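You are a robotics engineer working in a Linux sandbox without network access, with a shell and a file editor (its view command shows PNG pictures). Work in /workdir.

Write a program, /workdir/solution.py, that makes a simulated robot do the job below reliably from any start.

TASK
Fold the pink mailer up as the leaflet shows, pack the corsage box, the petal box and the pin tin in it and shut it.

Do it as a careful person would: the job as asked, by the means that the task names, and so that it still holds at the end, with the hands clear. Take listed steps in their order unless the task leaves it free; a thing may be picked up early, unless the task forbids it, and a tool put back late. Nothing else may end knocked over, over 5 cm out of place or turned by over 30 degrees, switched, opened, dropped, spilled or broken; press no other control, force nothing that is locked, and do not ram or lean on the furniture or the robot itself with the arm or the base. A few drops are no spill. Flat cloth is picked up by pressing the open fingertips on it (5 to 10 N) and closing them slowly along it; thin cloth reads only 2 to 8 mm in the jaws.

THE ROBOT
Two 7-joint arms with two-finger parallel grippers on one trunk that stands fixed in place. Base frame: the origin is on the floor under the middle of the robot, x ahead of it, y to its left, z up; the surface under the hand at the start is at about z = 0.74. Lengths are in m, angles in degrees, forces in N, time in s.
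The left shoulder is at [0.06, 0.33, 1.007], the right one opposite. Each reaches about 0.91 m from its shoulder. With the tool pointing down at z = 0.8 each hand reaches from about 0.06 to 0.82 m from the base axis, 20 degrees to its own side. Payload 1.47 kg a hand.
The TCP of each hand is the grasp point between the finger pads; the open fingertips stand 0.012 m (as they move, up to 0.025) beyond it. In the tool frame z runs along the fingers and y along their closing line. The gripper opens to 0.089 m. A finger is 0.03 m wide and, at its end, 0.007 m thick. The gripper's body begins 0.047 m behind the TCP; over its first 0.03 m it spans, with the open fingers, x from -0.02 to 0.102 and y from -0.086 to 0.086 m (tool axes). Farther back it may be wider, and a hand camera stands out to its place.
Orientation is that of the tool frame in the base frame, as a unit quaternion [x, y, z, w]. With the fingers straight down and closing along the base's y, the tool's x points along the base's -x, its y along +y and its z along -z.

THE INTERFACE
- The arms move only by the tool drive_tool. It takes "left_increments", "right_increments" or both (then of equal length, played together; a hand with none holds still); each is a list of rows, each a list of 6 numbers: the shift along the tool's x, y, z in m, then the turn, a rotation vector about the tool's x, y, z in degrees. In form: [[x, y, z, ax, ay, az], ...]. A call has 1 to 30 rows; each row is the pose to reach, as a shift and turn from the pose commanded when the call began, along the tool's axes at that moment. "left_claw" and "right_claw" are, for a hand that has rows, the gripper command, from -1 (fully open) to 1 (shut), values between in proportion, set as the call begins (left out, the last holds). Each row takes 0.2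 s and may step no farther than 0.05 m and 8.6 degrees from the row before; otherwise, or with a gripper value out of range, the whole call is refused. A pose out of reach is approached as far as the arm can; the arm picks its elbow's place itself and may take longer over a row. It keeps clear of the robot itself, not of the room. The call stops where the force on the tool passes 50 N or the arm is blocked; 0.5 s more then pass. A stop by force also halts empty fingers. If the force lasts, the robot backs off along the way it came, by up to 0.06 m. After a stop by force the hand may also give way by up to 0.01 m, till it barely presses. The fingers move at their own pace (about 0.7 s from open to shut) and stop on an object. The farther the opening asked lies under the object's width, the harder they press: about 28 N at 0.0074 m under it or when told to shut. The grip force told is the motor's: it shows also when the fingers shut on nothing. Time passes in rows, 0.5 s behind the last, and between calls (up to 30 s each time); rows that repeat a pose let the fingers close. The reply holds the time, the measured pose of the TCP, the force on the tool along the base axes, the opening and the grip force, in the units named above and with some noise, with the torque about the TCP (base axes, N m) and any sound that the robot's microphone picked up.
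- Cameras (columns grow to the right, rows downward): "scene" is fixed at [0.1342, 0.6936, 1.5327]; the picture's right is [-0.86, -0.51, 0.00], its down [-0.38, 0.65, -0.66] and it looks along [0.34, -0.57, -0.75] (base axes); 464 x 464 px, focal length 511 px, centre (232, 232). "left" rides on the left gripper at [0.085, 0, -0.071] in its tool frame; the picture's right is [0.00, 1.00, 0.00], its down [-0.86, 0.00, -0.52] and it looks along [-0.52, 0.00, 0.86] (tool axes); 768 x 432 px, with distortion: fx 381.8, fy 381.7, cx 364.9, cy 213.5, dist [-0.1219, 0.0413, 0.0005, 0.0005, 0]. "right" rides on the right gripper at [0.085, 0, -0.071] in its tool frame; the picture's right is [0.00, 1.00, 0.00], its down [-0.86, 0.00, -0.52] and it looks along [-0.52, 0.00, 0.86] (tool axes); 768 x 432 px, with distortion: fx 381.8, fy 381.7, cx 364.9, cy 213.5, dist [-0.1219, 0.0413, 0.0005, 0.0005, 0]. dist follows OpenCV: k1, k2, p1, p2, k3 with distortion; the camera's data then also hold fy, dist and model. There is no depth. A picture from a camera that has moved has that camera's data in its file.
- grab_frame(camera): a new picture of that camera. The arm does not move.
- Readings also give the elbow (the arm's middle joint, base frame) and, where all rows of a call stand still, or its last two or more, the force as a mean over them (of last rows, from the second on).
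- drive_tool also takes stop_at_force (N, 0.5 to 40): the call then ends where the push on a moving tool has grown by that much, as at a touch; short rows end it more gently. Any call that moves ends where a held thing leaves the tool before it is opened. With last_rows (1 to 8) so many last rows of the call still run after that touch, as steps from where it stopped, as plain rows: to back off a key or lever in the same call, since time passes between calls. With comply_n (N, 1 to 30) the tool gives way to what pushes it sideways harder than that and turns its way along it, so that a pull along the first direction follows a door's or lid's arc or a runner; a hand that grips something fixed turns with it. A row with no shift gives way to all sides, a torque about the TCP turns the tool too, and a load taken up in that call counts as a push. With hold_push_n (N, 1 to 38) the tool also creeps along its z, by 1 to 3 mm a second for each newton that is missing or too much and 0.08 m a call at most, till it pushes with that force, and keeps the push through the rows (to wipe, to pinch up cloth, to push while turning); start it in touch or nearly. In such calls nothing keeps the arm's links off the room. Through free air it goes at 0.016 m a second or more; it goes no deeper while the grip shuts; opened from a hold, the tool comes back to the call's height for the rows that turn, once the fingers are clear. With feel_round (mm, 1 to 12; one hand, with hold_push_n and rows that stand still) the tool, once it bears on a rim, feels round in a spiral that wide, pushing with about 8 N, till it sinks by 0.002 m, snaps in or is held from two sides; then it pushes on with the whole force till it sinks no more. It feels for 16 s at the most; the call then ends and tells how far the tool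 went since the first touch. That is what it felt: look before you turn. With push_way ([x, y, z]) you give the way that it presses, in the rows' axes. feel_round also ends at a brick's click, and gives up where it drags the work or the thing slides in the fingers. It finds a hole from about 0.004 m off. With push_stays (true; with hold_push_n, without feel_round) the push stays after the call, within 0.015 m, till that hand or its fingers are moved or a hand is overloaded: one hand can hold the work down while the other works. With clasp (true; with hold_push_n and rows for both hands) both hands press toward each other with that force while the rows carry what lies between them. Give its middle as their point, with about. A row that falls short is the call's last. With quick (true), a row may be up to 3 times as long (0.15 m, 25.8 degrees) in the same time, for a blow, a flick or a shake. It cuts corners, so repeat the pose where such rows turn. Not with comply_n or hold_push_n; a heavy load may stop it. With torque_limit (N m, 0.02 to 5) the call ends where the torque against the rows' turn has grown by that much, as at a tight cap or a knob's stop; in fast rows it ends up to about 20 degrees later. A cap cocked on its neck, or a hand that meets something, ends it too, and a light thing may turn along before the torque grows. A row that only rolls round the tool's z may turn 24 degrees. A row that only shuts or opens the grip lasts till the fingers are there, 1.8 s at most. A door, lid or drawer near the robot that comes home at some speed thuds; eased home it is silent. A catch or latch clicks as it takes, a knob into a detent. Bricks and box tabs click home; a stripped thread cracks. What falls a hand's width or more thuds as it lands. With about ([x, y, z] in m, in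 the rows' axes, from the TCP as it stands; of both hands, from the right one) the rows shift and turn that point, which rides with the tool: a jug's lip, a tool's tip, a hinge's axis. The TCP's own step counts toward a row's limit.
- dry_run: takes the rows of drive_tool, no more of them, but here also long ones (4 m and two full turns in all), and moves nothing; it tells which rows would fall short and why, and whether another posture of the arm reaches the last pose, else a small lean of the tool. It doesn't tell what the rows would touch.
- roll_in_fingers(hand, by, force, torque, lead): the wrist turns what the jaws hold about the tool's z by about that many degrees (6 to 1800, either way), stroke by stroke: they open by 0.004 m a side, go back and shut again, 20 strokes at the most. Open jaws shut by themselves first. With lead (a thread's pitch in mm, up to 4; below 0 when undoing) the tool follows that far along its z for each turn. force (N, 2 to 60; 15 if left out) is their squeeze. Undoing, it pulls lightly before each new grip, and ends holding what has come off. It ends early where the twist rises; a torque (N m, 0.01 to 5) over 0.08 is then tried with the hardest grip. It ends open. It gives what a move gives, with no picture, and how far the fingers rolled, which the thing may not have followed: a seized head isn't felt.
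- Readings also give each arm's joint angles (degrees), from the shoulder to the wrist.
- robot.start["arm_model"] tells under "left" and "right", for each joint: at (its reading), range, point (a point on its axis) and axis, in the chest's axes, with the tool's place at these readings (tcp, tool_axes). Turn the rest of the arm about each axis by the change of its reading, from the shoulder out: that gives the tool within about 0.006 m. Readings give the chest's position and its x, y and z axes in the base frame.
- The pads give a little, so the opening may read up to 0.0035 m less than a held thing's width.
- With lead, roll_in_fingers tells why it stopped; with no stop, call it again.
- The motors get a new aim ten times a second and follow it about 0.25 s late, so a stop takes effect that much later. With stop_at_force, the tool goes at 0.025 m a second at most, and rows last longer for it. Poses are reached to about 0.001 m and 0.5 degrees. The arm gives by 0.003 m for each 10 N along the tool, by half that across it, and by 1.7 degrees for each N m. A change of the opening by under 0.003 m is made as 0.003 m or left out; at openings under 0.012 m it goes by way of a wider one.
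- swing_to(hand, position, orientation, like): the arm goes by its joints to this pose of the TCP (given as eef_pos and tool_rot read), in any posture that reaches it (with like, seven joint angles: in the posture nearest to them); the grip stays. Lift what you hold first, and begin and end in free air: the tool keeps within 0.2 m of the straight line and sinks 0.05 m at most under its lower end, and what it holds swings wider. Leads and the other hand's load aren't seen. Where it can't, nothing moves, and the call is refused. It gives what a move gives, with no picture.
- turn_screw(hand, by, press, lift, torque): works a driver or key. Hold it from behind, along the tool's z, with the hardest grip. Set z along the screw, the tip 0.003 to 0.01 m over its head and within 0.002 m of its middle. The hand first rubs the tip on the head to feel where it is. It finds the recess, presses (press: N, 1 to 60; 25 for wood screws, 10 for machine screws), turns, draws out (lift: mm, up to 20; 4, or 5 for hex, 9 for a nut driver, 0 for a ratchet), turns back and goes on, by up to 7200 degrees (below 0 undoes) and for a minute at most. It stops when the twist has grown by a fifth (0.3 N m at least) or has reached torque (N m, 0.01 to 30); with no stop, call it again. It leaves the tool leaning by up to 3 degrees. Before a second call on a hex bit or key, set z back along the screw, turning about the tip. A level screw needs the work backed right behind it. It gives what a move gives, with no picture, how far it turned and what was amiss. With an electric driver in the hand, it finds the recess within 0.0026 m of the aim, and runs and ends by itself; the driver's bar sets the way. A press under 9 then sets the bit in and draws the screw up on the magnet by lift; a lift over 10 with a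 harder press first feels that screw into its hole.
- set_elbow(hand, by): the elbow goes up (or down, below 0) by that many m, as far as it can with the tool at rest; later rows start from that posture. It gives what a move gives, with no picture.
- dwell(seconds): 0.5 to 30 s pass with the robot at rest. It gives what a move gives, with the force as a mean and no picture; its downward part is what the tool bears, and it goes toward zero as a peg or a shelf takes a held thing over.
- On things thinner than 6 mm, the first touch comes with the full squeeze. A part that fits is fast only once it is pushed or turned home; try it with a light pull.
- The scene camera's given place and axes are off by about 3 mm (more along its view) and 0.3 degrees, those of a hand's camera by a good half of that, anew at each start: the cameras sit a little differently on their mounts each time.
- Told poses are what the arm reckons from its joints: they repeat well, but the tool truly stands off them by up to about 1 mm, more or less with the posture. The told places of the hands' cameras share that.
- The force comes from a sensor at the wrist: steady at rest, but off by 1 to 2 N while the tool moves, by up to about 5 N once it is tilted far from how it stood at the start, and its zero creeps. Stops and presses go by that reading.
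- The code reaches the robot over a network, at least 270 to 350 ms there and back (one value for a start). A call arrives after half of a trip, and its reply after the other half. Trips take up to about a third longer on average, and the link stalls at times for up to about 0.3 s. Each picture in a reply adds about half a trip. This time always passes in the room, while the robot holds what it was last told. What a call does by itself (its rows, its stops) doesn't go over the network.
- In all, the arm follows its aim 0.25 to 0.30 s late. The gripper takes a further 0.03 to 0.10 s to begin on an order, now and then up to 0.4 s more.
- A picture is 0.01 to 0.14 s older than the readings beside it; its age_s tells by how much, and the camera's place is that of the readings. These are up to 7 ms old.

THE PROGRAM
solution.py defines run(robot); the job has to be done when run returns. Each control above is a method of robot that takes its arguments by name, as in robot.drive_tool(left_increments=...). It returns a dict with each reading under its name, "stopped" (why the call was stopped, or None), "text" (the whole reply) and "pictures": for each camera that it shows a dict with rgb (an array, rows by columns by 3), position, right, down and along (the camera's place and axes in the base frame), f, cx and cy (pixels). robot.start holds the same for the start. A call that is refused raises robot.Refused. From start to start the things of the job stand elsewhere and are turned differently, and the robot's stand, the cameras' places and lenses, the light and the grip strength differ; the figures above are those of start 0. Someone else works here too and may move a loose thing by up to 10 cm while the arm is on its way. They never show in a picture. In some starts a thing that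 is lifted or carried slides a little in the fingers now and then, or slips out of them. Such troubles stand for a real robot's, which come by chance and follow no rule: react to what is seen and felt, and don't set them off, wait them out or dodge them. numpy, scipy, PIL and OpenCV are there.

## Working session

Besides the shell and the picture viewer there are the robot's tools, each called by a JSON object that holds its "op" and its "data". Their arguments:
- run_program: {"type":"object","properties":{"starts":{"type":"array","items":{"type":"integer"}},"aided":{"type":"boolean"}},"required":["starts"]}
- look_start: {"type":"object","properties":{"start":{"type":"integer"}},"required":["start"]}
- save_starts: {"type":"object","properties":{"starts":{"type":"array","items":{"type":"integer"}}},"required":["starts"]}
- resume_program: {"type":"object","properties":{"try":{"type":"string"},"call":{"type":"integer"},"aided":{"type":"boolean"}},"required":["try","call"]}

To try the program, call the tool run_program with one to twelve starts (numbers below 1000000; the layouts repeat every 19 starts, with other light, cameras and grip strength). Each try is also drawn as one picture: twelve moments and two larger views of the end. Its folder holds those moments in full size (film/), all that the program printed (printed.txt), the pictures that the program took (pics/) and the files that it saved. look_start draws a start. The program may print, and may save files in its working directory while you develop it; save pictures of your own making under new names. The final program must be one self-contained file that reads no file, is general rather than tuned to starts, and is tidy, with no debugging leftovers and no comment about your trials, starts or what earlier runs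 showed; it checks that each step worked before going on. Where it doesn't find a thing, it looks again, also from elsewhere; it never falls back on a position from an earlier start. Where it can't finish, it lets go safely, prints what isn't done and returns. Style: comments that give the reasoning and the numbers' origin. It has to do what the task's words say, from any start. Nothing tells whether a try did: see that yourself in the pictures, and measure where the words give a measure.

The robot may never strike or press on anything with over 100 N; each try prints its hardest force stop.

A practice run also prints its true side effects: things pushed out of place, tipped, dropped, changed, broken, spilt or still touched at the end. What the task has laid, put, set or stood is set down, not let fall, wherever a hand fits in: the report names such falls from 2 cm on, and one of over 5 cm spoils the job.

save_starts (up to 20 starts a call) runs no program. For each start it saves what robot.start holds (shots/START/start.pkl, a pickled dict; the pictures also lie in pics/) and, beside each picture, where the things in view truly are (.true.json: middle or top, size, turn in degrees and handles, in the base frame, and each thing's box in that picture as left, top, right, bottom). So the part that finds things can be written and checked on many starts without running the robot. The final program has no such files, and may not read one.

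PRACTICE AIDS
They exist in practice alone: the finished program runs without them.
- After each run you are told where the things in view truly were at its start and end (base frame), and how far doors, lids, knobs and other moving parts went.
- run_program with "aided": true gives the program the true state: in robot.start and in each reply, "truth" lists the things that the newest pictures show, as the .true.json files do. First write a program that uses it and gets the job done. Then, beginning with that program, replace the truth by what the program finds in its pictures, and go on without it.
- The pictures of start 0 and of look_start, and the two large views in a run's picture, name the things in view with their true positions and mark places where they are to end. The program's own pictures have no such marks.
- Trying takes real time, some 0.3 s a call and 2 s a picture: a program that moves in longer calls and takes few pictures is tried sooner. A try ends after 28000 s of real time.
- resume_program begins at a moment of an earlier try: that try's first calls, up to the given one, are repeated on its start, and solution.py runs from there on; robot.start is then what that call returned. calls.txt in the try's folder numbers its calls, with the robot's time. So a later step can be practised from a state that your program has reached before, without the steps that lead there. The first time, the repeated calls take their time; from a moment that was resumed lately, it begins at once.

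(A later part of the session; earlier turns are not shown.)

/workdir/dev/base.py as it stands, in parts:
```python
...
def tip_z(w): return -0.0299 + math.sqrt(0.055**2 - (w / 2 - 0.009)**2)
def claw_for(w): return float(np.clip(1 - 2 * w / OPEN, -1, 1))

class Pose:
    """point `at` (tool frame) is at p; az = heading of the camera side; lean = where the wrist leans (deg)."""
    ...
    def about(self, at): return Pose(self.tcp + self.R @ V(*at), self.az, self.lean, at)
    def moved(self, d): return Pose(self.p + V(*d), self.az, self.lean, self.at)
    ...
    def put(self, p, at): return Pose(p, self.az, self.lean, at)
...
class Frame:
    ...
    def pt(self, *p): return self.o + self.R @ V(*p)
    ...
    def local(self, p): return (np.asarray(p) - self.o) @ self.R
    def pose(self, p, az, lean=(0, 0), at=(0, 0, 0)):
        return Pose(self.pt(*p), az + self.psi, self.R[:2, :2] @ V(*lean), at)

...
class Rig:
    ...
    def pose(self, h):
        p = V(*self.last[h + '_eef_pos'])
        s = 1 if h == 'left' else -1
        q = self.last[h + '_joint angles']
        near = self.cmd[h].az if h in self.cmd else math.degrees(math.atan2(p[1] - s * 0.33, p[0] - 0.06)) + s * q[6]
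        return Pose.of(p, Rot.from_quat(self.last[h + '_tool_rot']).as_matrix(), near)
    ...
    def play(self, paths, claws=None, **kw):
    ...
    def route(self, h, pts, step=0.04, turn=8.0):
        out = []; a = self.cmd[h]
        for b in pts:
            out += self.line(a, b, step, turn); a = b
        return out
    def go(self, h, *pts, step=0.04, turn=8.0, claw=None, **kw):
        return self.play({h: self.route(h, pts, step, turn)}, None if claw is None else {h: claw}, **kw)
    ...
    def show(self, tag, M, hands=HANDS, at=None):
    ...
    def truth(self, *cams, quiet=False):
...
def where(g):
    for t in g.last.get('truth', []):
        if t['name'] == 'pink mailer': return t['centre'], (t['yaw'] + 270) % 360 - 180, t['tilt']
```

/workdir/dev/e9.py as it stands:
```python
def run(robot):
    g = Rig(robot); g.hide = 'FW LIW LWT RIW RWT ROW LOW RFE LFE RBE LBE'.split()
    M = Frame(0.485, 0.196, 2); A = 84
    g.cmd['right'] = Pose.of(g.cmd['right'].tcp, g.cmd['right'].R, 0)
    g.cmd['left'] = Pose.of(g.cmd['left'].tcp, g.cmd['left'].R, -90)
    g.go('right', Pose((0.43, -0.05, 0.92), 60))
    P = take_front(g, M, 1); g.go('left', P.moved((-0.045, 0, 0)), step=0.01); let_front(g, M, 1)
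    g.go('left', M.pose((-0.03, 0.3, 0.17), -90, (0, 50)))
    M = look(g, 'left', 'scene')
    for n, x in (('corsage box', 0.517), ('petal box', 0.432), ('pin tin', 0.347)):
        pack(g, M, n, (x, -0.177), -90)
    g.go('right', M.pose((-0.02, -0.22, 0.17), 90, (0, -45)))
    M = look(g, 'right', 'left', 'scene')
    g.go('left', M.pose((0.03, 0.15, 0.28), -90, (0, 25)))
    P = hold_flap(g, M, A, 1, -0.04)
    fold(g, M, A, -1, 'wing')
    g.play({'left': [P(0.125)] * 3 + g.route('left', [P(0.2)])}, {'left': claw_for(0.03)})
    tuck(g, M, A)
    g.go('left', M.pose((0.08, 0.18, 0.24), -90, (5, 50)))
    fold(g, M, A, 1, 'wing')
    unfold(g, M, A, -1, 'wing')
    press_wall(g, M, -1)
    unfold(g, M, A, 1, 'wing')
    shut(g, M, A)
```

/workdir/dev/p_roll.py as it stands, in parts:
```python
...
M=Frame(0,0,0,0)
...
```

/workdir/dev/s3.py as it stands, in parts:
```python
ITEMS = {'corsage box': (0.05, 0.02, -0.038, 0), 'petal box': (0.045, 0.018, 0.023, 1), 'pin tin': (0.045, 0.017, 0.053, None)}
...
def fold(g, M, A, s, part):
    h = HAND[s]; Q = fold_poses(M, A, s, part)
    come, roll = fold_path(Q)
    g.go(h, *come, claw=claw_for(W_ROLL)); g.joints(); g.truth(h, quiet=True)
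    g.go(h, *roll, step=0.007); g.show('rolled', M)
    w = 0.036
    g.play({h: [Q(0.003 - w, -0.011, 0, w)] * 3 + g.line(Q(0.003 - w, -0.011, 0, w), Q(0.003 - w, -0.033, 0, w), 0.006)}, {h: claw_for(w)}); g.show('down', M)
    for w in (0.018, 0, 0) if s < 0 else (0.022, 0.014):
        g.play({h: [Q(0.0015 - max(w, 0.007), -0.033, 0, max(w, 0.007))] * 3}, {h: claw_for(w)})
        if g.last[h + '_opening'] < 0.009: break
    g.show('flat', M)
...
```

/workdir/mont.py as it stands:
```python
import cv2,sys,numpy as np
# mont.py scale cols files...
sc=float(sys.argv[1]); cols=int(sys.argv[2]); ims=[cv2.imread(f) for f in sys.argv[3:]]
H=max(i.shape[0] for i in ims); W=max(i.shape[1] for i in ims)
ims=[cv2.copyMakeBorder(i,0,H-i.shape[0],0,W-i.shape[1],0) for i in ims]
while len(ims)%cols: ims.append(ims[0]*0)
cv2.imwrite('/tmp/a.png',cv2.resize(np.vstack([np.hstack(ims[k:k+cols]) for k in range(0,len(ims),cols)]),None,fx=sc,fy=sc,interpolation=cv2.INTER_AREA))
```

```bash
cd /workdir; cat dev/p_pack.py; cat dev/geo.py; tail -40 runs/037_start0/printed.txt
```

```text
from geo import *
M=Frame(0,0,0,0)
B=dict(FW=90,BW=88,lid=-4,LFE=90,LBE=90,RBE=90,RFE=90,LOW=90,ROW=90,LWT=90,RWT=90,LIW=90,RIW=90,TF=0,LLW=8)
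for wid,hei,y in ((.05,.02,-.048),(.045,.018,.0555)):
  for lean in (0,8,12,16):
    s=np.sign(y); up=hei-0.010
    # low edge of the item on the floor
    D=M.pose((0.002,y-s*wid/2,0.003),180,(0,-s*lean),(0,-s*wid/2,tip_z(wid)+up))
    print(y,lean,clear(B,D,wid*1000,['floor'],12),'| open',clear(B,D,wid*1000+6,['floor'],12),'| up',clear(B,D.moved((0,0,.02)),wid*1000+6,['floor'],12))
D=M.pose((-0.008,0.005,0.010),90,(0,0),(0,0,tip_z(.045))); print(clear(B,D,51,['floor'],15))
"""offline geometry (mm, mailer frame)"""
import sys; sys.path.insert(0,'/workdir/dev')
from base import *
def box(x0,x1,y0,y1): return [(x0,y0),(x1,y0),(x1,y1),(x0,y1)]
# name: parent, hinge point, axis, outline
PAN={'floor':(None,None,None,box(-61.5,61.5,-103,103)),
 'FW':('floor',(-61.5,0),(0,1,0),box(-124.5,-61.5,-99.9,99.9)),
 'BW':('floor',(61.5,0),(0,-1,0),box(61.5,124.5,-99.9,99.9)),
 'lid':('BW',(124.5,0),(0,-1,0),box(124.5,244.5,-93,93)),
 'TF':('lid',(244.5,0),(0,-1,0),box(244.5,302,-88,88))}
for s,n in ((1,'L'),(-1,'R')):
    m=lambda P:[(x,s*y) for x,y in P]
    PAN[n+'FE']=('FW',(0,s*99.9),(s,0,0),m([(-64,99.9),(-64,158),(-105,158),(-124.5,135),(-124.5,99.9)]))
    PAN[n+'BE']=('BW',(0,s*99.9),(s,0,0),m([(64,99.9),(64,158),(105,158),(124.5,135),(124.5,99.9)]))
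    PAN[n+'OW']=('floor',(0,s*103.2),(s,0,0),m(box(-61.5,61.5,103.2,166.3)))
    PAN[n+'WT']=(n+'OW',(0,s*166.3),(s,0,0),m(box(-61.5,61.5,166.3,173.1)))
    PAN[n+'IW']=(n+'WT',(0,s*173.1),(s,0,0),m(box(-59,59,173.1,235.5)))
    PAN[n+'LW']=('lid',(0,s*92),(s,0,0),m([(237,92),(219,147),(179,147),(150,127),(135,112),(126,92)]))
def frames(A):
    F={}
    for n,(par,h,ax,_) in PAN.items():
        if par is None: F[n]=(np.eye(3),np.zeros(3)); continue
        R0,t0=F[par]; h=V(h[0],h[1],1.5); Q=Rot.from_rotvec(V(*ax)*A.get(n,0),degrees=True).as_matrix()
        F[n]=(R0@Q,R0@(h-Q@h)+t0)
    return F
def polydist(poly,P):
    poly=np.array(poly,float); d=np.full(len(P),1e9); pos=np.ones(len(P),bool); neg=pos.copy()
    for a,b in zip(poly,np.roll(poly,-1,0)):
        e=b-a; t=np.clip((P-a)@e/(e@e),0,1); d=np.minimum(d,np.linalg.norm(P-a-t[:,None]*e,axis=1))
        c=e[0]*(P-a)[:,1]-e[1]*(P-a)[:,0]; pos&=c>=0; neg&=c<=0
    return np.where(pos|neg,0,d)
def dist(A,P,names=None):
    out={}
    for n,(R,t) in frames(A).items():
        if names and n not in names: continue
        L=(P-t)@R; d=np.hypot(polydist(PAN[n][3],L[:,:2]),L[:,2]-1.5)-1.5
        i=d.argmin(); out[n]=(d[i],L[i],i)
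    return out
def shell(x0,x1,y0,y1,z,step=2.5):
    xs=np.linspace(x0,x1,max(2,int((x1-x0)/step)+1)); ys=np.linspace(y0,y1,max(2,int((y1-y0)/step)+1))
    return [(x,y,z) for x in xs for y in (y0,y1)]+[(x,y,z) for x in (x0,x1) for y in ys]
_G={}
def gripper(w):
    w=round(w,1)
    if w in _G: return _G[w]
    T=tip_z(w/1000)*1000; P=[]
    for s in np.arange(0,50,2.):
        o=np.interp(s,[0,10,12,38,44,50],[6,7.5,13,14,18,17])
        for k in (1,-1):
            for (x,y,z) in shell(-15,15,w/2,w/2+min(o,6),T-s,2)+shell(-11,11,w/2,w/2+o,T-s,2): P.append((x,k*y,z))
    ky,kz=np.interp(w,[0,45,89],[52,72,86]),np.interp(w,[0,45,89],[-36,-46,-65])
    for u in np.linspace(0,1,20):
        for k in (1,-1):
            for x in (-7,0,7): P.append((x,k*(w/2+17+u*(ky-w/2-17)),T-48+u*(kz-T+48))); P.append((x,k*(ky+u*(50-ky)),kz+u*(min(kz,-45)-w/4.5-kz)))
    for z in np.arange(-45,-156,-4.): x=np.interp(z,[-155,-100,-45],[37,33,26]); y=np.interp(z,[-155,-100,-45],[45,52,53]); P+=shell(-x,x,-y,y,z,4)
    P+=[(x,y,-45) for x in np.arange(-26,27,4.) for y in np.arange(-52,53,4.)]
    for z in np.arange(-156,-280,-6.): r=38 if z>-185 else 50; P+=[(r*cs(a)[0],r*cs(a)[1],z) for a in range(0,360,10)]
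    for z in np.arange(-83,-121,-4.): P+=shell(-58,-35,-18,18,z,4)
    for z in np.arange(-62,-96,-4.): P+=shell(75,103,-16,16,z,4)
    for u in np.linspace(0,1,15): P+=shell(35+43*u-4,35+43*u+4,-5,5,-120+30*u,8)
    _G[w]=np.array(P,float); return _G[w]
def pts(pose,w=0): return gripper(w)@pose.R.T+pose.tcp*1000
def clear(A,pose,w=0,skip=(),lim=8):
    P=pts(pose,w); D=dist(A,P); s=' '.join('%s:%.0f'%(n,d[0]) for n,d in D.items() if d[0]<lim and n not in skip)
    if P[:,2].min()<lim: s+=' table:%.0f'%P[:,2].min()
    return s
def between(a,wa,b,wb):
    from scipy.spatial import cKDTree
    return cKDTree(pts(a,wa)).query(pts(b,wb)[::3])[0].min()
def pushed(A,name,pose,w=0,back=25,step=1.0,hi=185):
    """turn hinge `name` up from A[name] until it is free of the gripper; returns contact"""
    P=pts(pose,w); P=P[gripper(w)[:,2]>-130]; hit=None
    while A[name]<hi:
        d=dist(A,P,[name])[name]
        if d[0]>0.6: break
        hit=d[1],P[d[2]]; A[name]+=step
    return hit
t120       t=472.0 | l p=[ 40.1 -10.8 177.7] e=[ 1.6 -0.8  3.1] F=[ 1.5 -0.4  6.8] w=0.0 | r p=[ 67.1 -82.5 130.5] e=[-2.1  1.1 -0.2] F=[-1.7  2.2  0.1] w=8.0 | BW=89.8 LLW=7.7 lid=-5.7 RLW=172.0 TF=114.3
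t140       t=473.6 | l p=[ 43.5 -11.2 165.2] e=[ 0.3 -1.2  2.1] F=[-0.3 -1.3  6.2] w=0.0 | r p=[ 69.3 -83.5 130.4] e=[ 0.2  0.1 -0.3] F=[0.1 1.9 0. ] w=8.0 | BW=89.8 LLW=7.7 lid=-5.2 RLW=172.0 TF=133.2
t150       t=474.9 | l p=[ 46.5 -10.8 159.7] e=[-0.6 -0.8  1.8] F=[-1.  -0.1  5.6] w=0.0 | r p=[ 69.1 -83.5 130.4] e=[ 0.   0.1 -0.3] F=[ 0.4  1.  -0.1] w=8.0 | BW=89.8 LLW=7.7 lid=-5.6 RLW=172.0 TF=143.4
t158       t=476.4 | l p=[ 50.  -10.9 155.6] e=[-0.9 -0.9  1.4] F=[-1.4 -0.6  5.1] w=0.0 | r p=[ 69.3 -83.5 130.4] e=[ 0.2  0.1 -0.3] F=[0.9 0.5 0. ] w=8.0 | BW=89.8 LLW=7.7 lid=-5.8 RLW=172.0 TF=151.1
rest       t=479.4 | BW=89.8 LLW=7.6 lid=-6.7 RLW=172.0 TF=82.1
   q ([-71, 96, 87, 83, -21, 92, -88], [0.2, 0.59, 0.97]) ([-33, 87, 76, 116, -13, 11, -76], [0.33, -0.45, 1.01])
rolled     t=488.9 | l p=[ 32.6  82.3 139.7] e=[ 0.3  1.3 -0.5] F=[-0.7  3.4  1.4] w=52.0 | r p=[ 70.3 -85.1 130.8] e=[ 1.1 -1.5  0.1] F=[-0.5 -2.3  0.2] w=8.0 | LLW=103.7 lid=-6.5 RLW=172.0 TF=82.1
down       t=491.2 | l p=[ 38.   59.2 138.3] e=[-0.2  0.2 -1.2] F=[-1.7  2.3  2.1] w=36.3 | r p=[ 69.5 -84.3 130.6] e=[ 0.4 -0.7 -0.1] F=[ 0.3 -1.3  0. ] w=8.0 | LLW=136.7 lid=-6.7 RLW=172.0 TF=82.1
flat       t=494.3 | l p=[ 65.6  59.6 135.9] e=[ 0.1  0.6 -0.7] F=[-1.2  1.3  1.9] w=7.6 | r p=[ 69.3 -83.7 131. ] e=[ 0.2 -0.1  0.3] F=[-0.3 -0.2  0.4] w=8.0 | BW=89.9 LLW=172.0 lid=-6.7 RLW=172.0 TF=82.1
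free       t=500.3 | LLW=172.0 lid=-6.7 RLW=103.5 TF=82.0
press      t=508.4 | r p=[ -35.1 -100.3   69.8] e=[-0.1  1.6  4.7] F=[-1.7 -0.3 10.3] w=0.0 | LLW=172.0 lid=-6.4 RLW=103.5 TF=82.0
free       t=515.2 | LLW=103.4 RLW=103.4
   q ([-69, 58, 76, 106, -5, 66, 8], [0.2, 0.55, 1.15]) ([-23, 45, 71, 141, 28, -15, -3], [0.28, -0.37, 1.2])
A112       t=522.3 | l p=[ 44.6  23.  154. ] e=[ 0.2 -0.8 -2. ] F=[0.2 0.5 1.3] w=0.0 | r p=[ -35.  -100.6   69.8] e=[-0.   1.3  4.7] F=[-0.8 -0.8 11. ] w=0.0 | BW=91.2 LLW=103.3 lid=19.4 RLW=103.4 TF=81.9
A128       t=524.5 | l p=[ 19.3   9.3 144.1] e=[ 0.5 -0.  -2.2] F=[0.2 0.8 2.6] w=0.0 | r p=[ -34.9 -100.6   69.7] e=[0.1 1.3 4.6] F=[-0.5  0.  10. ] w=0.0 | BW=91.2 LLW=103.2 lid=35.2 RLW=103.4 TF=81.9
A144       t=526.6 | l p=[ -3.4  -5.6 127.1] e=[-0.1 -0.6 -1.9] F=[1.1 0.7 2.3] w=0.0 | r p=[ -34.9 -100.7   69.7] e=[0.1 1.2 4.6] F=[-0.8 -1.4 10.9] w=0.0 | BW=91.2 LLW=103.2 lid=51.4 RLW=103.3 TF=81.8
   q ([-96, 42, 99, 146, -9, 39, 14], [0.09, 0.53, 1.23]) ([7, 24, 57, 146, 16, -35, -58], [0.2, -0.27, 1.26])
   T ([0.439, 0.199, 0.741], -86.0, 0) BW=91 FW=90 LLW=103 LOW=90 LWT=93 lid=51 RIW=95 RLW=103 ROW=90 RWT=84 TF=82
guide      t=536.4 | l p=[ -3.2  -5.6 126.9] e=[ 0.1 -0.6 -2.1] F=[0.1 0.4 1.6] w=0.0 | r p=[-56.1 -27.9  99.8] e=[-0.4  0.1  0.1] F=[-1.5  0.2  1.3] w=0.0 | BW=91.2 LLW=103.1 lid=50.7 RLW=103.2 TF=112.8
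([0.439, 0.2, 0.741], 4.0, 0)
A158       t=538.9 | l p=[-16.6  -5.9 107.3] e=[ 1.5 -0.9 -0.9] F=[2.5 0.2 4. ] w=0.0 | r p=[-61.4 -28.2  86.2] e=[-0.9 -0.2 -0.9] F=[-2.8  0.1 -0.6] w=0.0 | BW=91.2 LLW=103.1 lid=64.3 RLW=103.2 TF=107.7
A170       t=543.8 | l p=[-24.6  -5.4  85.3] e=[ 1.4 -0.4 -1.7] F=[ 0.8 -0.4  3.9] w=0.0 | BW=91.2 LLW=103.0 lid=77.7 RLW=103.2 TF=99.7
A176       t=545.6 | l p=[-25.1  -5.5  82.2] e=[ 2.8 -0.5  6.2] F=[-2.6  2.4 22.4] w=0.0 | BW=91.2 LLW=103.0 lid=78.9 RLW=104.3 TF=98.9
up         t=547.6 | BW=91.1 LLW=103.0 lid=44.7 RLW=103.3 TF=82.0
   T ([0.434, 0.201, 0.741], -83.0, 0) BW=91 FW=90 LIW=86 LLW=103 LWT=93 lid=45 RFE=90 RIW=95 RLW=103 ROW=90 RWT=84 TF=82
```

```bash
cd /workdir; python - <<'E'
s=open('dev/s3.py').read()
i=s.index('HINGE = ')
new='''ITEMS = {'corsage box': (0.05, 0.02, -0.048, 8), 'petal box': (0.045, 0.018, 0.054, -12), 'pin tin': (0.045, 0.017, 0.004, 0)}
def pack(g, M, name, c, yaw):
    h = 'right'; wid, hei, y, lean = ITEMS[name]
    head = math.degrees(math.atan2(c[1] + 0.33, c[0] - 0.06))
    az = head - 30 + (yaw - head + 30) % 180
    at = (0, 0, tip_z(wid)); up = hei - 0.011
    G = Pose((c[0], c[1], 0.746 + up), az, (0, 0), at)
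    g.go(h, G.moved((0, 0, 0.12)), G.moved((0, 0, 0.03)), claw=claw_for(wid + 0.018))
    g.go(h, G, step=0.01)
    g.play({h: [G]}, {h: claw_for(wid - 0.008)}); g.show('grip', M, [h])
    s = np.sign(y)
    if lean: D = M.pose((0.002, y - s * wid / 2, 0.003), 180, (0, lean), (0, -s * wid / 2, tip_z(wid) + up)).about(at)
    else: D = M.pose((-0.008, y, 0.003 + up), 90, (0, 0), at)
    g.go(h, G.moved((0, 0, 0.1)), D.put(M.pt(-0.02, -0.24, 0.12), at), D.moved((0, 0, 0.1)), D.moved((0, 0, 0.012)), step=0.03)
    g.go(h, D.moved((0, 0, -0.002)), step=0.002, stop_at_force=3); g.show('set', M, [h])
    c = g.cmd[h]
    g.play({h: [c] * 4 + g.route(h, [c.moved(-0.03 * c.R[:, 2])], 0.01)}, {h: claw_for(wid + 0.007)})
    g.go(h, g.cmd[h].moved((-0.01, 0, 0.11)))
    T = g.truth(h, quiet=True)
    print(name, [(np.round(M.local(T[n]['centre']) * 1000), T[n]['yaw'], T[n]['tilt']) for n in ITEMS if n in T], where(g))
'''
s=new+s[i:]
s=s.replace("(0.018, 0, 0) if s < 0 else (0.022, 0.014)","(0.018, 0, 0) if s < 0 else (0.026, 0.02)")
open('dev/s3.py','w').write(s)
E
cat dev/base.py dev/s1.py dev/s2.py dev/s3.py dev/e9.py > solution.py
```

```text
(no output)
```

{"op": "resume_program", "data": {"try": "032_start0", "call": 166, "aided": true}}

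```text
start 0: the program ran to its end; ended at 562 s after 94 calls; force stops 0; side effects: none; picture: runs/040_start0/film.png
truly, at the start (base frame, m): pink mailer middle [0.419, 0.2, 0.741], turned -79.0 degrees; corsage box middle [0.517, -0.177, 0.756], turned -90.0 degrees; pink mailer inside top [0.423, 0.201, 0.743], turned -79.0 degrees; petal box middle [0.432, -0.177, 0.755], turned -90.0 degrees; pin tin middle [0.347, -0.177, 0.754], turned -90.0 degrees; order board middle [0.432, -0.177, 0.743], turned -90.0 degrees; pink mailer front wall middle [0.328, 0.183, 0.741], turned to 0.0 degrees (shut 90.0, open 0.0); pink mailer back wall middle [0.511, 0.217, 0.741], turned to -0.0 degrees (shut 90.0, open 0.0); pink mailer left outer wall middle [0.394, 0.333, 0.741], turned to 0.0 degrees (shut 90.0, open 0.0); pink mailer left front ear middle [0.306, 0.309, 0.741], turned to -0.0 degrees (shut 90.0, open 0.0); pink mailer right outer wall middle [0.444, 0.067, 0.741], turned to 0.0 degrees (shut 90.0, open 0.0); pink mailer left back ear middle [0.486, 0.342, 0.741], turned to 0.0 degrees (shut 90.0, open 0.0); pink mailer left wall top middle [0.388, 0.367, 0.741], turned to 0.0 degrees (shut 90.0, open 0.0); pink mailer right front ear middle [0.352, 0.058, 0.741], turned to -0.0 degrees (shut 90.0, open 0.0); pink mailer right back ear middle [0.533, 0.092, 0.741], turned to 0.0 degrees (shut 90.0, open 0.0); pink mailer right wall top middle [0.45, 0.033, 0.741], turned to 0.0 degrees (shut 90.0, open 0.0)
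truly, at the end (base frame, m): pink mailer middle [0.436, 0.24, 0.741], turned -85.0 degrees; corsage box middle [0.429, -0.032, 0.75], turned 2.0 degrees; pink mailer lid middle [0.436, 0.24, 0.803], turned to 89.9 degrees (shut 90.0, open 0.0); pink mailer right wall top middle [0.444, 0.14, 0.805], turned to 84.6 degrees (shut 90.0, open 0.0); pink mailer tuck flap middle [0.377, 0.235, 0.774], turned to 89.7 degrees (shut 90.0, open 0.0); pink mailer left wall top middle [0.428, 0.34, 0.804], turned to 93.3 degrees (shut 90.0, open 0.0); pink mailer front wall middle [0.374, 0.235, 0.773], turned to 89.3 degrees (shut 90.0, open 0.0); pink mailer left lid wing middle [0.428, 0.33, 0.78], turned to 93.6 degrees (shut 90.0, open 0.0); pink mailer right lid wing middle [0.442, 0.153, 0.781], turned to 103.2 degrees (shut 90.0, open 0.0); pink mailer right outer wall middle [0.444, 0.137, 0.773], turned to 89.6 degrees (shut 90.0, open 0.0); pink mailer right inner wall middle [0.443, 0.144, 0.774], turned to 94.7 degrees (shut 90.0, open 0.0); pink mailer back wall middle [0.496, 0.245, 0.773], turned to 91.1 degrees (shut 90.0, open 0.0); pink mailer left inner wall middle [0.428, 0.336, 0.773], turned to 86.0 degrees (shut 90.0, open 0.0); pink mailer left outer wall middle [0.427, 0.343, 0.773], turned to 89.6 degrees (shut 90.0, open 0.0); order board middle [0.432, -0.177, 0.743], turned -90.0 degrees
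truly, parts that move: pink mailer front wall turns from 90 (shut) to 0 (open) degrees: 0 at the start, 0 to 90.3 on the way, 89.3 at the end; pink mailer back wall turns from 90 (shut) to 0 (open) degrees: -0 at the start, -0 to 91.2 on the way, 91.1 at the end; pink mailer left outer wall turns from 90 (shut) to 0 (open) degrees: 0 at the start, 0 to 89.6 on the way, 89.6 at the end; pink mailer left front ear turns from 90 (shut) to 0 (open) degrees: -0 at the start, -0 to 89.5 on the way, 89.5 at the end; pink mailer right outer wall turns from 90 (shut) to 0 (open) degrees: 0 at the start, 0 to 90.4 on the way, 89.6 at the end; pink mailer left back ear turns from 90 (shut) to 0 (open) degrees: 0 at the start, 0 to 89.5 on the way, 89.5 at the end; pink mailer left wall top turns from 90 (shut) to 0 (open) degrees: 0 at the start, 0 to 93.6 on the way, 93.3 at the end; pink mailer right front ear turns from 90 (shut) to 0 (open) degrees: -0 at the start, -0 to 89.5 on the way, 89.5 at the end
   t=507.4 | BW=89.8 LLW=156.7 lid=-6.6 RLW=103.5 TF=81.2
press      t=516.2 | r p=[-36.3 -89.9  74.6] e=[-0.2  1.7  6.3] F=[-2.5 -0.9 10.4] w=0.0 | BW=89.8 LLW=156.6 lid=-6.8 RLW=103.5 TF=81.2
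free       t=522.3 | BW=89.8 LLW=93.8 lid=-7.8 RLW=103.5 TF=81.1
   q ([-70, 58, 75, 103, -5, 72, 5], [0.19, 0.55, 1.15]) ([-109, -29, 146, 127, 118, 63, -55], [0.15, -0.17, 1.24])
A112       t=529.4 | l p=[ 45.   23.3 155.3] e=[ 0.6 -0.4 -0.7] F=[-0.2  0.6  1.7] w=0.0 | r p=[-35.9 -89.9  74.5] e=[0.2 1.7 6.2] F=[-2.4 -1.1 10.5] w=0.0 | BW=91.2 LLW=93.8 lid=18.5 RLW=103.4 TF=81.1
A128       t=531.5 | l p=[ 18.5   8.7 145.5] e=[-0.3 -0.7 -0.8] F=[ 0.1 -0.   2.2] w=0.0 | r p=[-35.8 -90.   74.5] e=[0.3 1.6 6.2] F=[-2.4 -1.1 10.5] w=0.0 | BW=91.2 LLW=93.7 lid=35.2 RLW=103.4 TF=81.0
A144       t=533.7 | l p=[ -3.2  -5.5 128.8] e=[ 0.1 -0.5 -0.3] F=[1.2 0.6 2.5] w=0.0 | r p=[-35.8 -90.   74.4] e=[0.3 1.6 6.1] F=[-2.1 -0.9 10.5] w=0.0 | BW=91.2 LLW=93.7 lid=51.1 RLW=103.3 TF=80.9
   q ([-102, 43, 98, 144, -9, 45, 8], [0.07, 0.53, 1.23]) ([-54, -28, 118, 123, 138, 18, -144], [0.0, -0.17, 1.25])
   T ([0.438, 0.239, 0.741], -87.0, 0) BW=91 FW=90 LIW=86 LLW=94 LOW=90 LWT=93 lid=50 RIW=95 RLW=103 RWT=85 TF=81
guide      t=544.5 | l p=[ -3.   -5.4 128.5] e=[ 0.3 -0.4 -0.5] F=[0.  0.1 1.6] w=0.0 | r p=[-57.3 -27.6 100.4] e=[-1.6  0.4  0.6] F=[-1.3  0.3  1.2] w=0.0 | BW=91.2 LLW=93.7 lid=50.4 RLW=103.2 TF=110.7
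([0.439, 0.239, 0.741], 3.0, 0)
A158       t=547.0 | l p=[-17.8  -5.5 107.8] e=[ 0.3 -0.5 -0.3] F=[1.5 0.7 3.1] w=0.0 | r p=[-62.4 -28.   87.3] e=[-1.8 -0.   0.2] F=[-1.8  0.2 -0.3] w=0.0 | BW=91.2 LLW=93.7 lid=64.6 RLW=103.2 TF=105.7
A170       t=551.9 | l p=[-25.6  -5.4  86.6] e=[ 0.4 -0.4 -0.3] F=[ 0.3 -0.8  2.4] w=0.0 | BW=91.2 LLW=93.6 lid=77.3 RLW=103.2 TF=99.8
A176       t=553.6 | l p=[-27.5  -5.7  75.9] e=[ 0.5 -0.7 -0. ] F=[0.3 0.2 3.3] w=0.0 | BW=91.2 LLW=93.6 lid=83.5 RLW=103.2 TF=95.5
A180       t=555.1 | l p=[-28.3  -5.3  69. ] e=[ 0.2 -0.3  0.4] F=[0.4 0.2 4. ] w=0.0 | BW=91.2 LLW=93.6 lid=87.6 RLW=103.2 TF=92.0
A183       t=556.5 | l p=[-28.   -5.5  64.7] e=[ 0.6 -0.5  0.2] F=[-0.3 -0.2  3.7] w=0.0 | BW=91.1 LLW=93.6 lid=90.7 RLW=103.2 TF=88.9
A186       t=557.8 | l p=[-27.7  -5.3  63.5] e=[ 0.8 -0.3  3. ] F=[-2.1  1.1 10. ] w=0.0 | BW=91.0 LLW=93.6 lid=91.2 RLW=103.2 TF=88.4
up         t=559.8 | BW=91.1 LLW=93.6 lid=89.9 RLW=103.2 TF=89.7
   T ([0.436, 0.24, 0.741], -85.0, 0) BW=91 FW=89 LIW=86 LLW=94 LOW=90 LWT=93 lid=90 RIW=95 RLW=103 ROW=90 RWT=85 TF=90
```

```bash
cd /workdir; cut -c1-260 runs/040_start0/printed.txt | head -40; grep -n "heard" runs/040_start0/printed.txt
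```

```text
take       t=359.7 | l p=[-61.5  56.   52. ] e=[ 0. -0.  0.] F=[-0.5  0.6  1.1] w=2.8 | BW=89.3 LLW=7.7 lid=-4.0
   T ([0.44, 0.196, 0.741], -88.0, 0) LBE=90 LIW=86 LLW=8 LOW=90 LWT=94 RBE=90 RIW=95 RLW=1 ROW=90 RWT=84
grip       t=373.9 | r p=[  63.4 -375.4   14.7] e=[-0.5  0.  -0.3] F=[0.  0.5 0.6] w=49.2 | LLW=7.7 RLW=0.6
   >> heard: thud
stopped: stopped in row 19 (right hand): the held thing left the tool; the commanded pose is now the measured one
set        t=397.7 | r p=[  1.4 -46.3  14. ] e=[-0.6  0.3  0.6] F=[-0.1  0.3  0.5] w=42.3 | BW=89.4 LLW=7.7 lid=-4.1 RLW=0.6
corsage box [(array([ -19., -227.,   10.]), 2.0, 0), (array([ -21., -372.,   15.]), -90.0, 0), (array([-106., -370.,   14.]), -90.0, 0)] ([0.442, 0.239, 0.741], 2.0, 0)
grip       t=410.3 | r p=[ -21.4 -371.9   12.5] e=[-0.4  0.6 -0.5] F=[0.  0.5 0.6] w=43.9 | BW=89.4 LLW=7.7 lid=-4.1
set        t=419.9 | r p=[ 2.3 52.1 13.9] e=[0. 0. 0.] F=[0.1 0.7 0.9] w=43.9 | BW=89.4 LLW=7.7 lid=-4.1 RLW=0.6
petal box [(array([ -19., -227.,   10.]), 2.0, 0), (array([ 3., 53., 12.]), 3.0, 0), (array([-106., -370.,   14.]), -90.0, 0)] ([0.442, 0.239, 0.741], 2.0, 0)
grip       t=432.4 | r p=[-106.5 -369.7   12.2] e=[-0.5 -0.1  0.2] F=[-0.2  0.6  0.4] w=44.9 | BW=89.4 LLW=7.7 lid=-4.1
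set        t=440.2 | r p=[-8.1  4.  11.5] e=[0. 0. 0.] F=[0.2 0.7 0.1] w=44.9 | BW=89.4 lid=-4.1 RLW=0.6
pin tin [(array([ -19., -227.,   10.]), 2.0, 0), (array([-0., 52., 12.]), 3.0, 0), (array([-9.,  4., 11.]), -88.0, 0)] ([0.44, 0.239, 0.741], 1.0, 0)
   T ([0.44, 0.239, 0.741], -89.0, 0) LIW=86 LLW=8 LOW=90 LWT=94 lid=-8 RIW=95 RLW=1 ROW=90 RWT=84
   q ([-71, 52, 102, 105, -31, 82, -51], [0.18, 0.53, 1.19]) ([-88, 2, 115, 137, 64, 43, -115], [0.11, -0.32, 1.3])
flap held  t=456.8 | l p=[ 77.  -40.1 189.6] e=[ 0.5 -0.1  0.8] F=[-0.5  0.1  0.5] w=2.8 | BW=89.1 LLW=7.7 lid=-5.7 RLW=0.6
   q ([-70, 55, 96, 114, -36, 72, -48], [0.19, 0.53, 1.18]) ([-135, -57, 143, 83, 104, 98, -125], [0.27, -0.16, 1.13])
rolled     t=464.4 | l p=[ 77.8 -38.1 189.1] e=[1.2 1.9 0.3] F=[-0.9  3.   0.4] w=3.2 | r p=[ 32.1 -83.  128.6] e=[ 1.2 -2.   0.4] F=[ 0.8 -2.   0.2] w=52.4 | BW=89.5 LLW=7.7 lid=-9.2 RLW=103.5 TF=3.0
down       t=466.7 | l p=[ 77.7 -39.3 189.3] e=[1.1 0.7 0.5] F=[-0.5  3.2  0.5] w=2.8 | r p=[ 36.5 -59.5 127.2] e=[-0.5 -0.5 -0.4] F=[ 0.3 -1.7  0.3] w=35.7 | BW=89.6 LLW=7.7 lid=-6.5 RLW=137.2 TF=0.6
flat       t=469.9 | l p=[ 77.9 -39.5 189.3] e=[1.4 0.5 0.5] F=[0.1 1.2 0.6] w=2.8 | r p=[ 64.4 -58.3 124.5] e=[ 0.1  0.7 -0.3] F=[-0.6 -0.1  0.1] w=8.0 | BW=89.6 LLW=7.7 lid=-7.0 RLW=172.0 TF=1.0
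t120       t=478.1 | l p=[ 40.  -10.1 178.9] e=[ 1.4 -0.1  4.3] F=[1.8 0.2 6.7] w=0.0 | r p=[ 62.9 -57.6 124.3] e=[-1.4  1.4 -0.5] F=[-2.3  1.7  0.4] w=8.0 | BW=89.6 LLW=7.7 lid=-5.7 RLW=172.0 TF=111.9
t140       t=479.7 | l p=[ 43.7 -11.  166.4] e=[ 0.4 -1.   3.3] F=[-0.5 -1.4  6.1] w=0.0 | r p=[ 64.5 -58.5 124.3] e=[ 0.2  0.5 -0.5] F=[-0.1  1.8  0.4] w=8.0 | BW=89.6 LLW=7.7 lid=-5.5 RLW=172.0 TF=132.9
t150       t=481.0 | l p=[ 47.3 -10.8 161. ] e=[ 0.2 -0.8  3.2] F=[-1.1 -1.1  5.8] w=0.0 | r p=[ 64.6 -58.7 124.3] e=[ 0.3  0.3 -0.5] F=[0.7 0.6 0.4] w=8.0 | BW=89.6 LLW=7.7 lid=-5.9 RLW=172.0 TF=142.7
t158       t=482.3 | l p=[ 50.3 -10.7 156.3] e=[-0.6 -0.7  2.2] F=[-1.5 -0.3  5.3] w=0.0 | r p=[ 64.5 -58.7 124.3] e=[ 0.1  0.3 -0.4] F=[1.  0.4 0.2] w=8.0 | BW=89.6 LLW=7.6 lid=-6.1 RLW=172.0 TF=151.8
rest       t=485.3 | BW=89.6 LLW=7.6 lid=-6.7 RLW=172.0 TF=81.2
   q ([-70, 96, 88, 74, -21, 99, -90], [0.21, 0.58, 0.97]) ([-118, -42, 144, 106, 118, 77, -129], [0.19, -0.14, 1.2])
rolled     t=495.1 | l p=[ 32.6  80.3 140.7] e=[ 0.3 -0.7  0.5] F=[-0.8  3.6  1.5] w=52.4 | r p=[ 65.4 -60.3 124.5] e=[ 1.1 -1.3 -0.2] F=[-0.8 -1.9  0.3] w=8.0 | BW=89.7 LLW=105.6 lid=-6.5 RLW=172.0 TF=81.2
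down       t=497.4 | l p=[ 38.2  57.6 139.7] e=[ 0.  -1.4  0.1] F=[-1.7  2.5  2.3] w=34.7 | r p=[ 64.7 -59.  124.4] e=[ 0.4  0.  -0.4] F=[ 0.4 -1.4  0.1] w=8.0 | BW=89.8 LLW=140.3 lid=-6.7 RLW=172.0 TF=81.2
flat       t=501.4 | l p=[ 52.9  58.3 137.8] e=[ 0.2 -0.7 -0.2] F=[-1.2 -0.3  3.1] w=18.9 | r p=[ 64.2 -57.9 124.5] e=[-0.1  1.1 -0.3] F=[-0.9  1.8  0.2] w=8.0 | BW=89.8 LLW=156.8 lid=-6.8 RLW=172.0 TF=81.2
free       t=507.4 | BW=89.8 LLW=156.7 lid=-6.6 RLW=103.5 TF=81.2
press      t=516.2 | r p=[-36.3 -89.9  74.6] e=[-0.2  1.7  6.3] F=[-2.5 -0.9 10.4] w=0.0 | BW=89.8 LLW=156.6 lid=-6.8 RLW=103.5 TF=81.2
free       t=522.3 | BW=89.8 LLW=93.8 lid=-7.8 RLW=103.5 TF=81.1
   q ([-70, 58, 75, 103, -5, 72, 5], [0.19, 0.55, 1.15]) ([-109, -29, 146, 127, 118, 63, -55], [0.15, -0.17, 1.24])
A112       t=529.4 | l p=[ 45.   23.3 155.3] e=[ 0.6 -0.4 -0.7] F=[-0.2  0.6  1.7] w=0.0 | r p=[-35.9 -89.9  74.5] e=[0.2 1.7 6.2] F=[-2.4 -1.1 10.5] w=0.0 | BW=91.2 LLW=93.8 lid=18.5 RLW=103.4 TF=81.1
A128       t=531.5 | l p=[ 18.5   8.7 145.5] e=[-0.3 -0.7 -0.8] F=[ 0.1 -0.   2.2] w=0.0 | r p=[-35.8 -90.   74.5] e=[0.3 1.6 6.2] F=[-2.4 -1.1 10.5] w=0.0 | BW=91.2 LLW=93.7 lid=35.2 RLW=103.4 TF=81.0
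A144       t=533.7 | l p=[ -3.2  -5.5 128.8] e=[ 0.1 -0.5 -0.3] F=[1.2 0.6 2.5] w=0.0 | r p=[-35.8 -90.   74.4] e=[0.3 1.6 6.1] F=[-2.1 -0.9 10.5] w=0.0 | BW=91.2 LLW=93.7 lid=51.1 RLW=103.3 TF=80.9
   q ([-102, 43, 98, 144, -9, 45, 8], [0.07, 0.53, 1.23]) ([-54, -28, 118, 123, 138, 18, -144], [0.0, -0.17, 1.25])
   T ([0.438, 0.239, 0.741], -87.0, 0) BW=91 FW=90 LIW=86 LLW=94 LOW=90 LWT=93 lid=50 RIW=95 RLW=103 RWT=85 TF=81
guide      t=544.5 | l p=[ -3.   -5.4 128.5] e=[ 0.3 -0.4 -0.5] F=[0.  0.1 1.6] w=0.0 | r p=[-57.3 -27.6 100.4] e=[-1.6  0.4  0.6] F=[-1.3  0.3  1.2] w=0.0 | BW=91.2 LLW=93.7 lid=50.4 RLW=103.2 TF=110.7
([0.439, 0.239, 0.741], 3.0, 0)
4:   >> heard: thud
```

View /workdir/runs/040_start0/film.png

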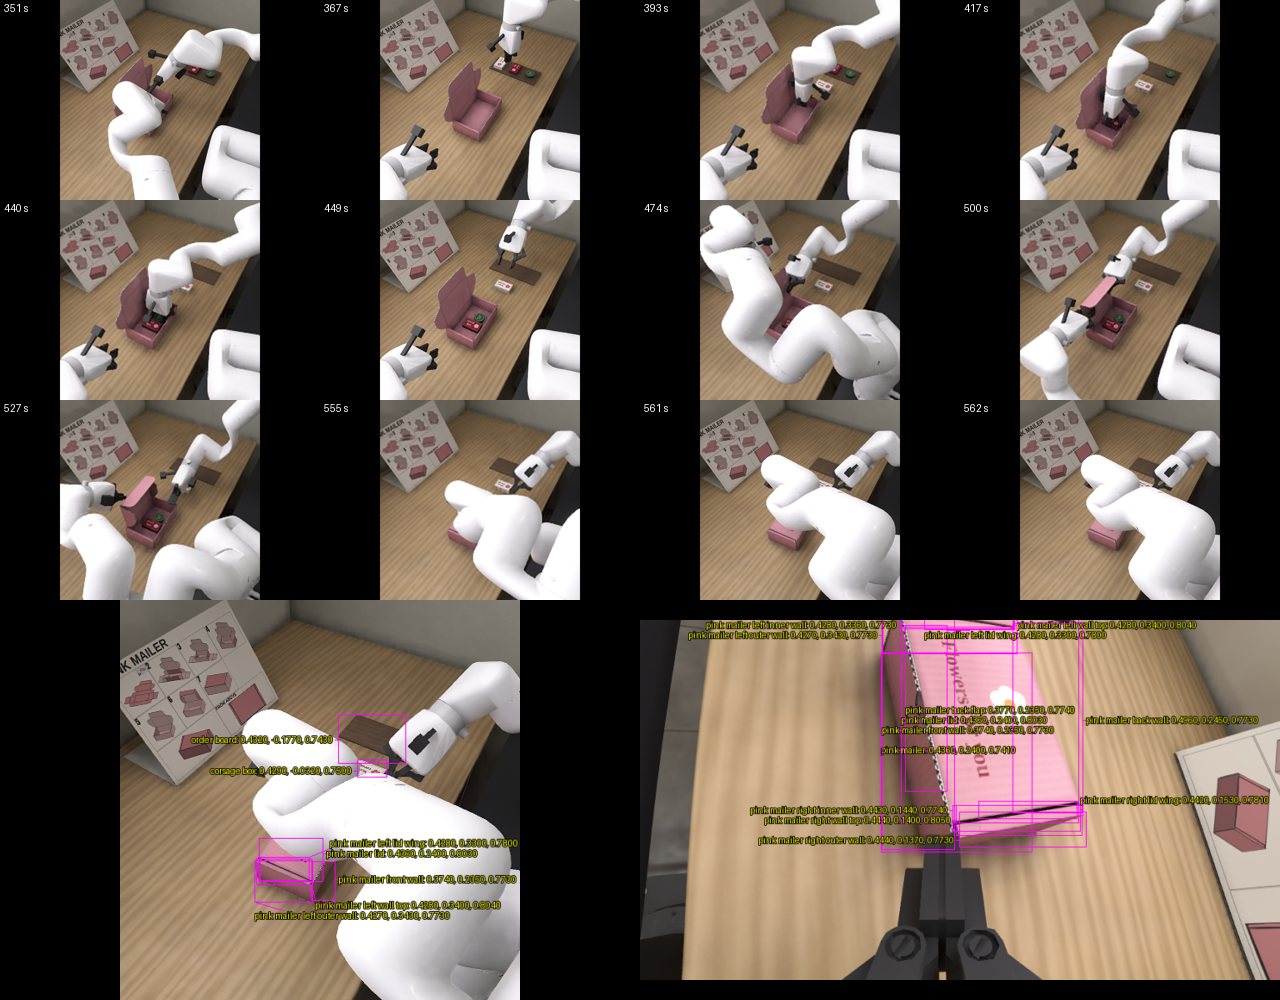

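```bash
cd /workdir
cat dev/vis.py; ls shots/0 shots/0/pics; ls runs/040_start0/pics | head -8; cat runs/040_start0/pics/$(ls runs/040_start0/pics | grep json | head -1); python mont.py 0.55 5 $(for i in $(seq 0 18); do ls shots/$i/pics/*scene.png; done)
```

```text
import json, numpy as np, cv2, glob, os
def load(path):
    c=json.load(open(path.replace('.png','.json')))
    c={k:(np.array(v) if isinstance(v,list) else v) for k,v in c.items()}
    c['rgb']=cv2.imread(path)[:,:,::-1].copy()
    return c
def project(c,P):
    d=np.asarray(P,float)-c['position']
    z=d@c['along']; x=d@c['right']/z; y=d@c['down']/z
    if 'dist' in c:
        k1,k2,p1,p2,k3=c['dist']; r2=x*x+y*y; f=1+k1*r2+k2*r2*r2+k3*r2**3
        x,y=x*f+2*p1*x*y+p2*(r2+2*x*x), y*f+p1*(r2+2*y*y)+2*p2*x*y
    return np.stack([c['cx']+c['f']*x,c['cy']+c.get('fy',c['f'])*y],-1)
def ray(c,uv):
    uv=np.asarray(uv,float).reshape(-1,1,2)
    K=np.array([[c['f'],0,c['cx']],[0,c.get('fy',c['f']),c['cy']],[0,0,1]])
    xy=cv2.undistortPoints(uv,K,np.array(c.get('dist',[0,0,0,0,0]),float)).reshape(-1,2)
    return xy[:,:1]*c['right']+xy[:,1:]*c['down']+c['along']
def onplane(c,uv,z):
    d=ray(c,uv); return c['position']+d*((z-c['position'][2])/d[:,2])[:,None]
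def rect(c,o,eu,ev,w,h,res):
    u,v=np.meshgrid(np.arange(w),np.arange(h))
    P=o+(u[...,None]*eu+v[...,None]*ev)*res
    m=project(c,P).astype(np.float32)
    return cv2.remap(c['rgb'],m[...,0],m[...,1],cv2.INTER_CUBIC)
shots/0:
pics
start.pkl

shots/0/pics:
000_left.json
000_left.png
000_left.true.json
000_right.json
000_right.png
000_right.true.json
000_scene.json
000_scene.png
000_scene.true.json
212_left.json
212_left.png
220_left.json
220_left.png
221_scene.json
221_scene.png
232_right.json
232_right.png
{"position": [0.4216, 0.2185, 0.9871], "right": [-0.9994, -0.0362, 0.0047], "down": [-0.0364, 0.9975, -0.0603], "along": [-0.0025, -0.0604, -0.9982], "f": 381.8, "cx": 364.9, "cy": 213.5, "fy": 381.7, "dist": [-0.1219, 0.0413, 0.0005, 0.0005, 0], "model": "radial", "age_s": 0.025}
```

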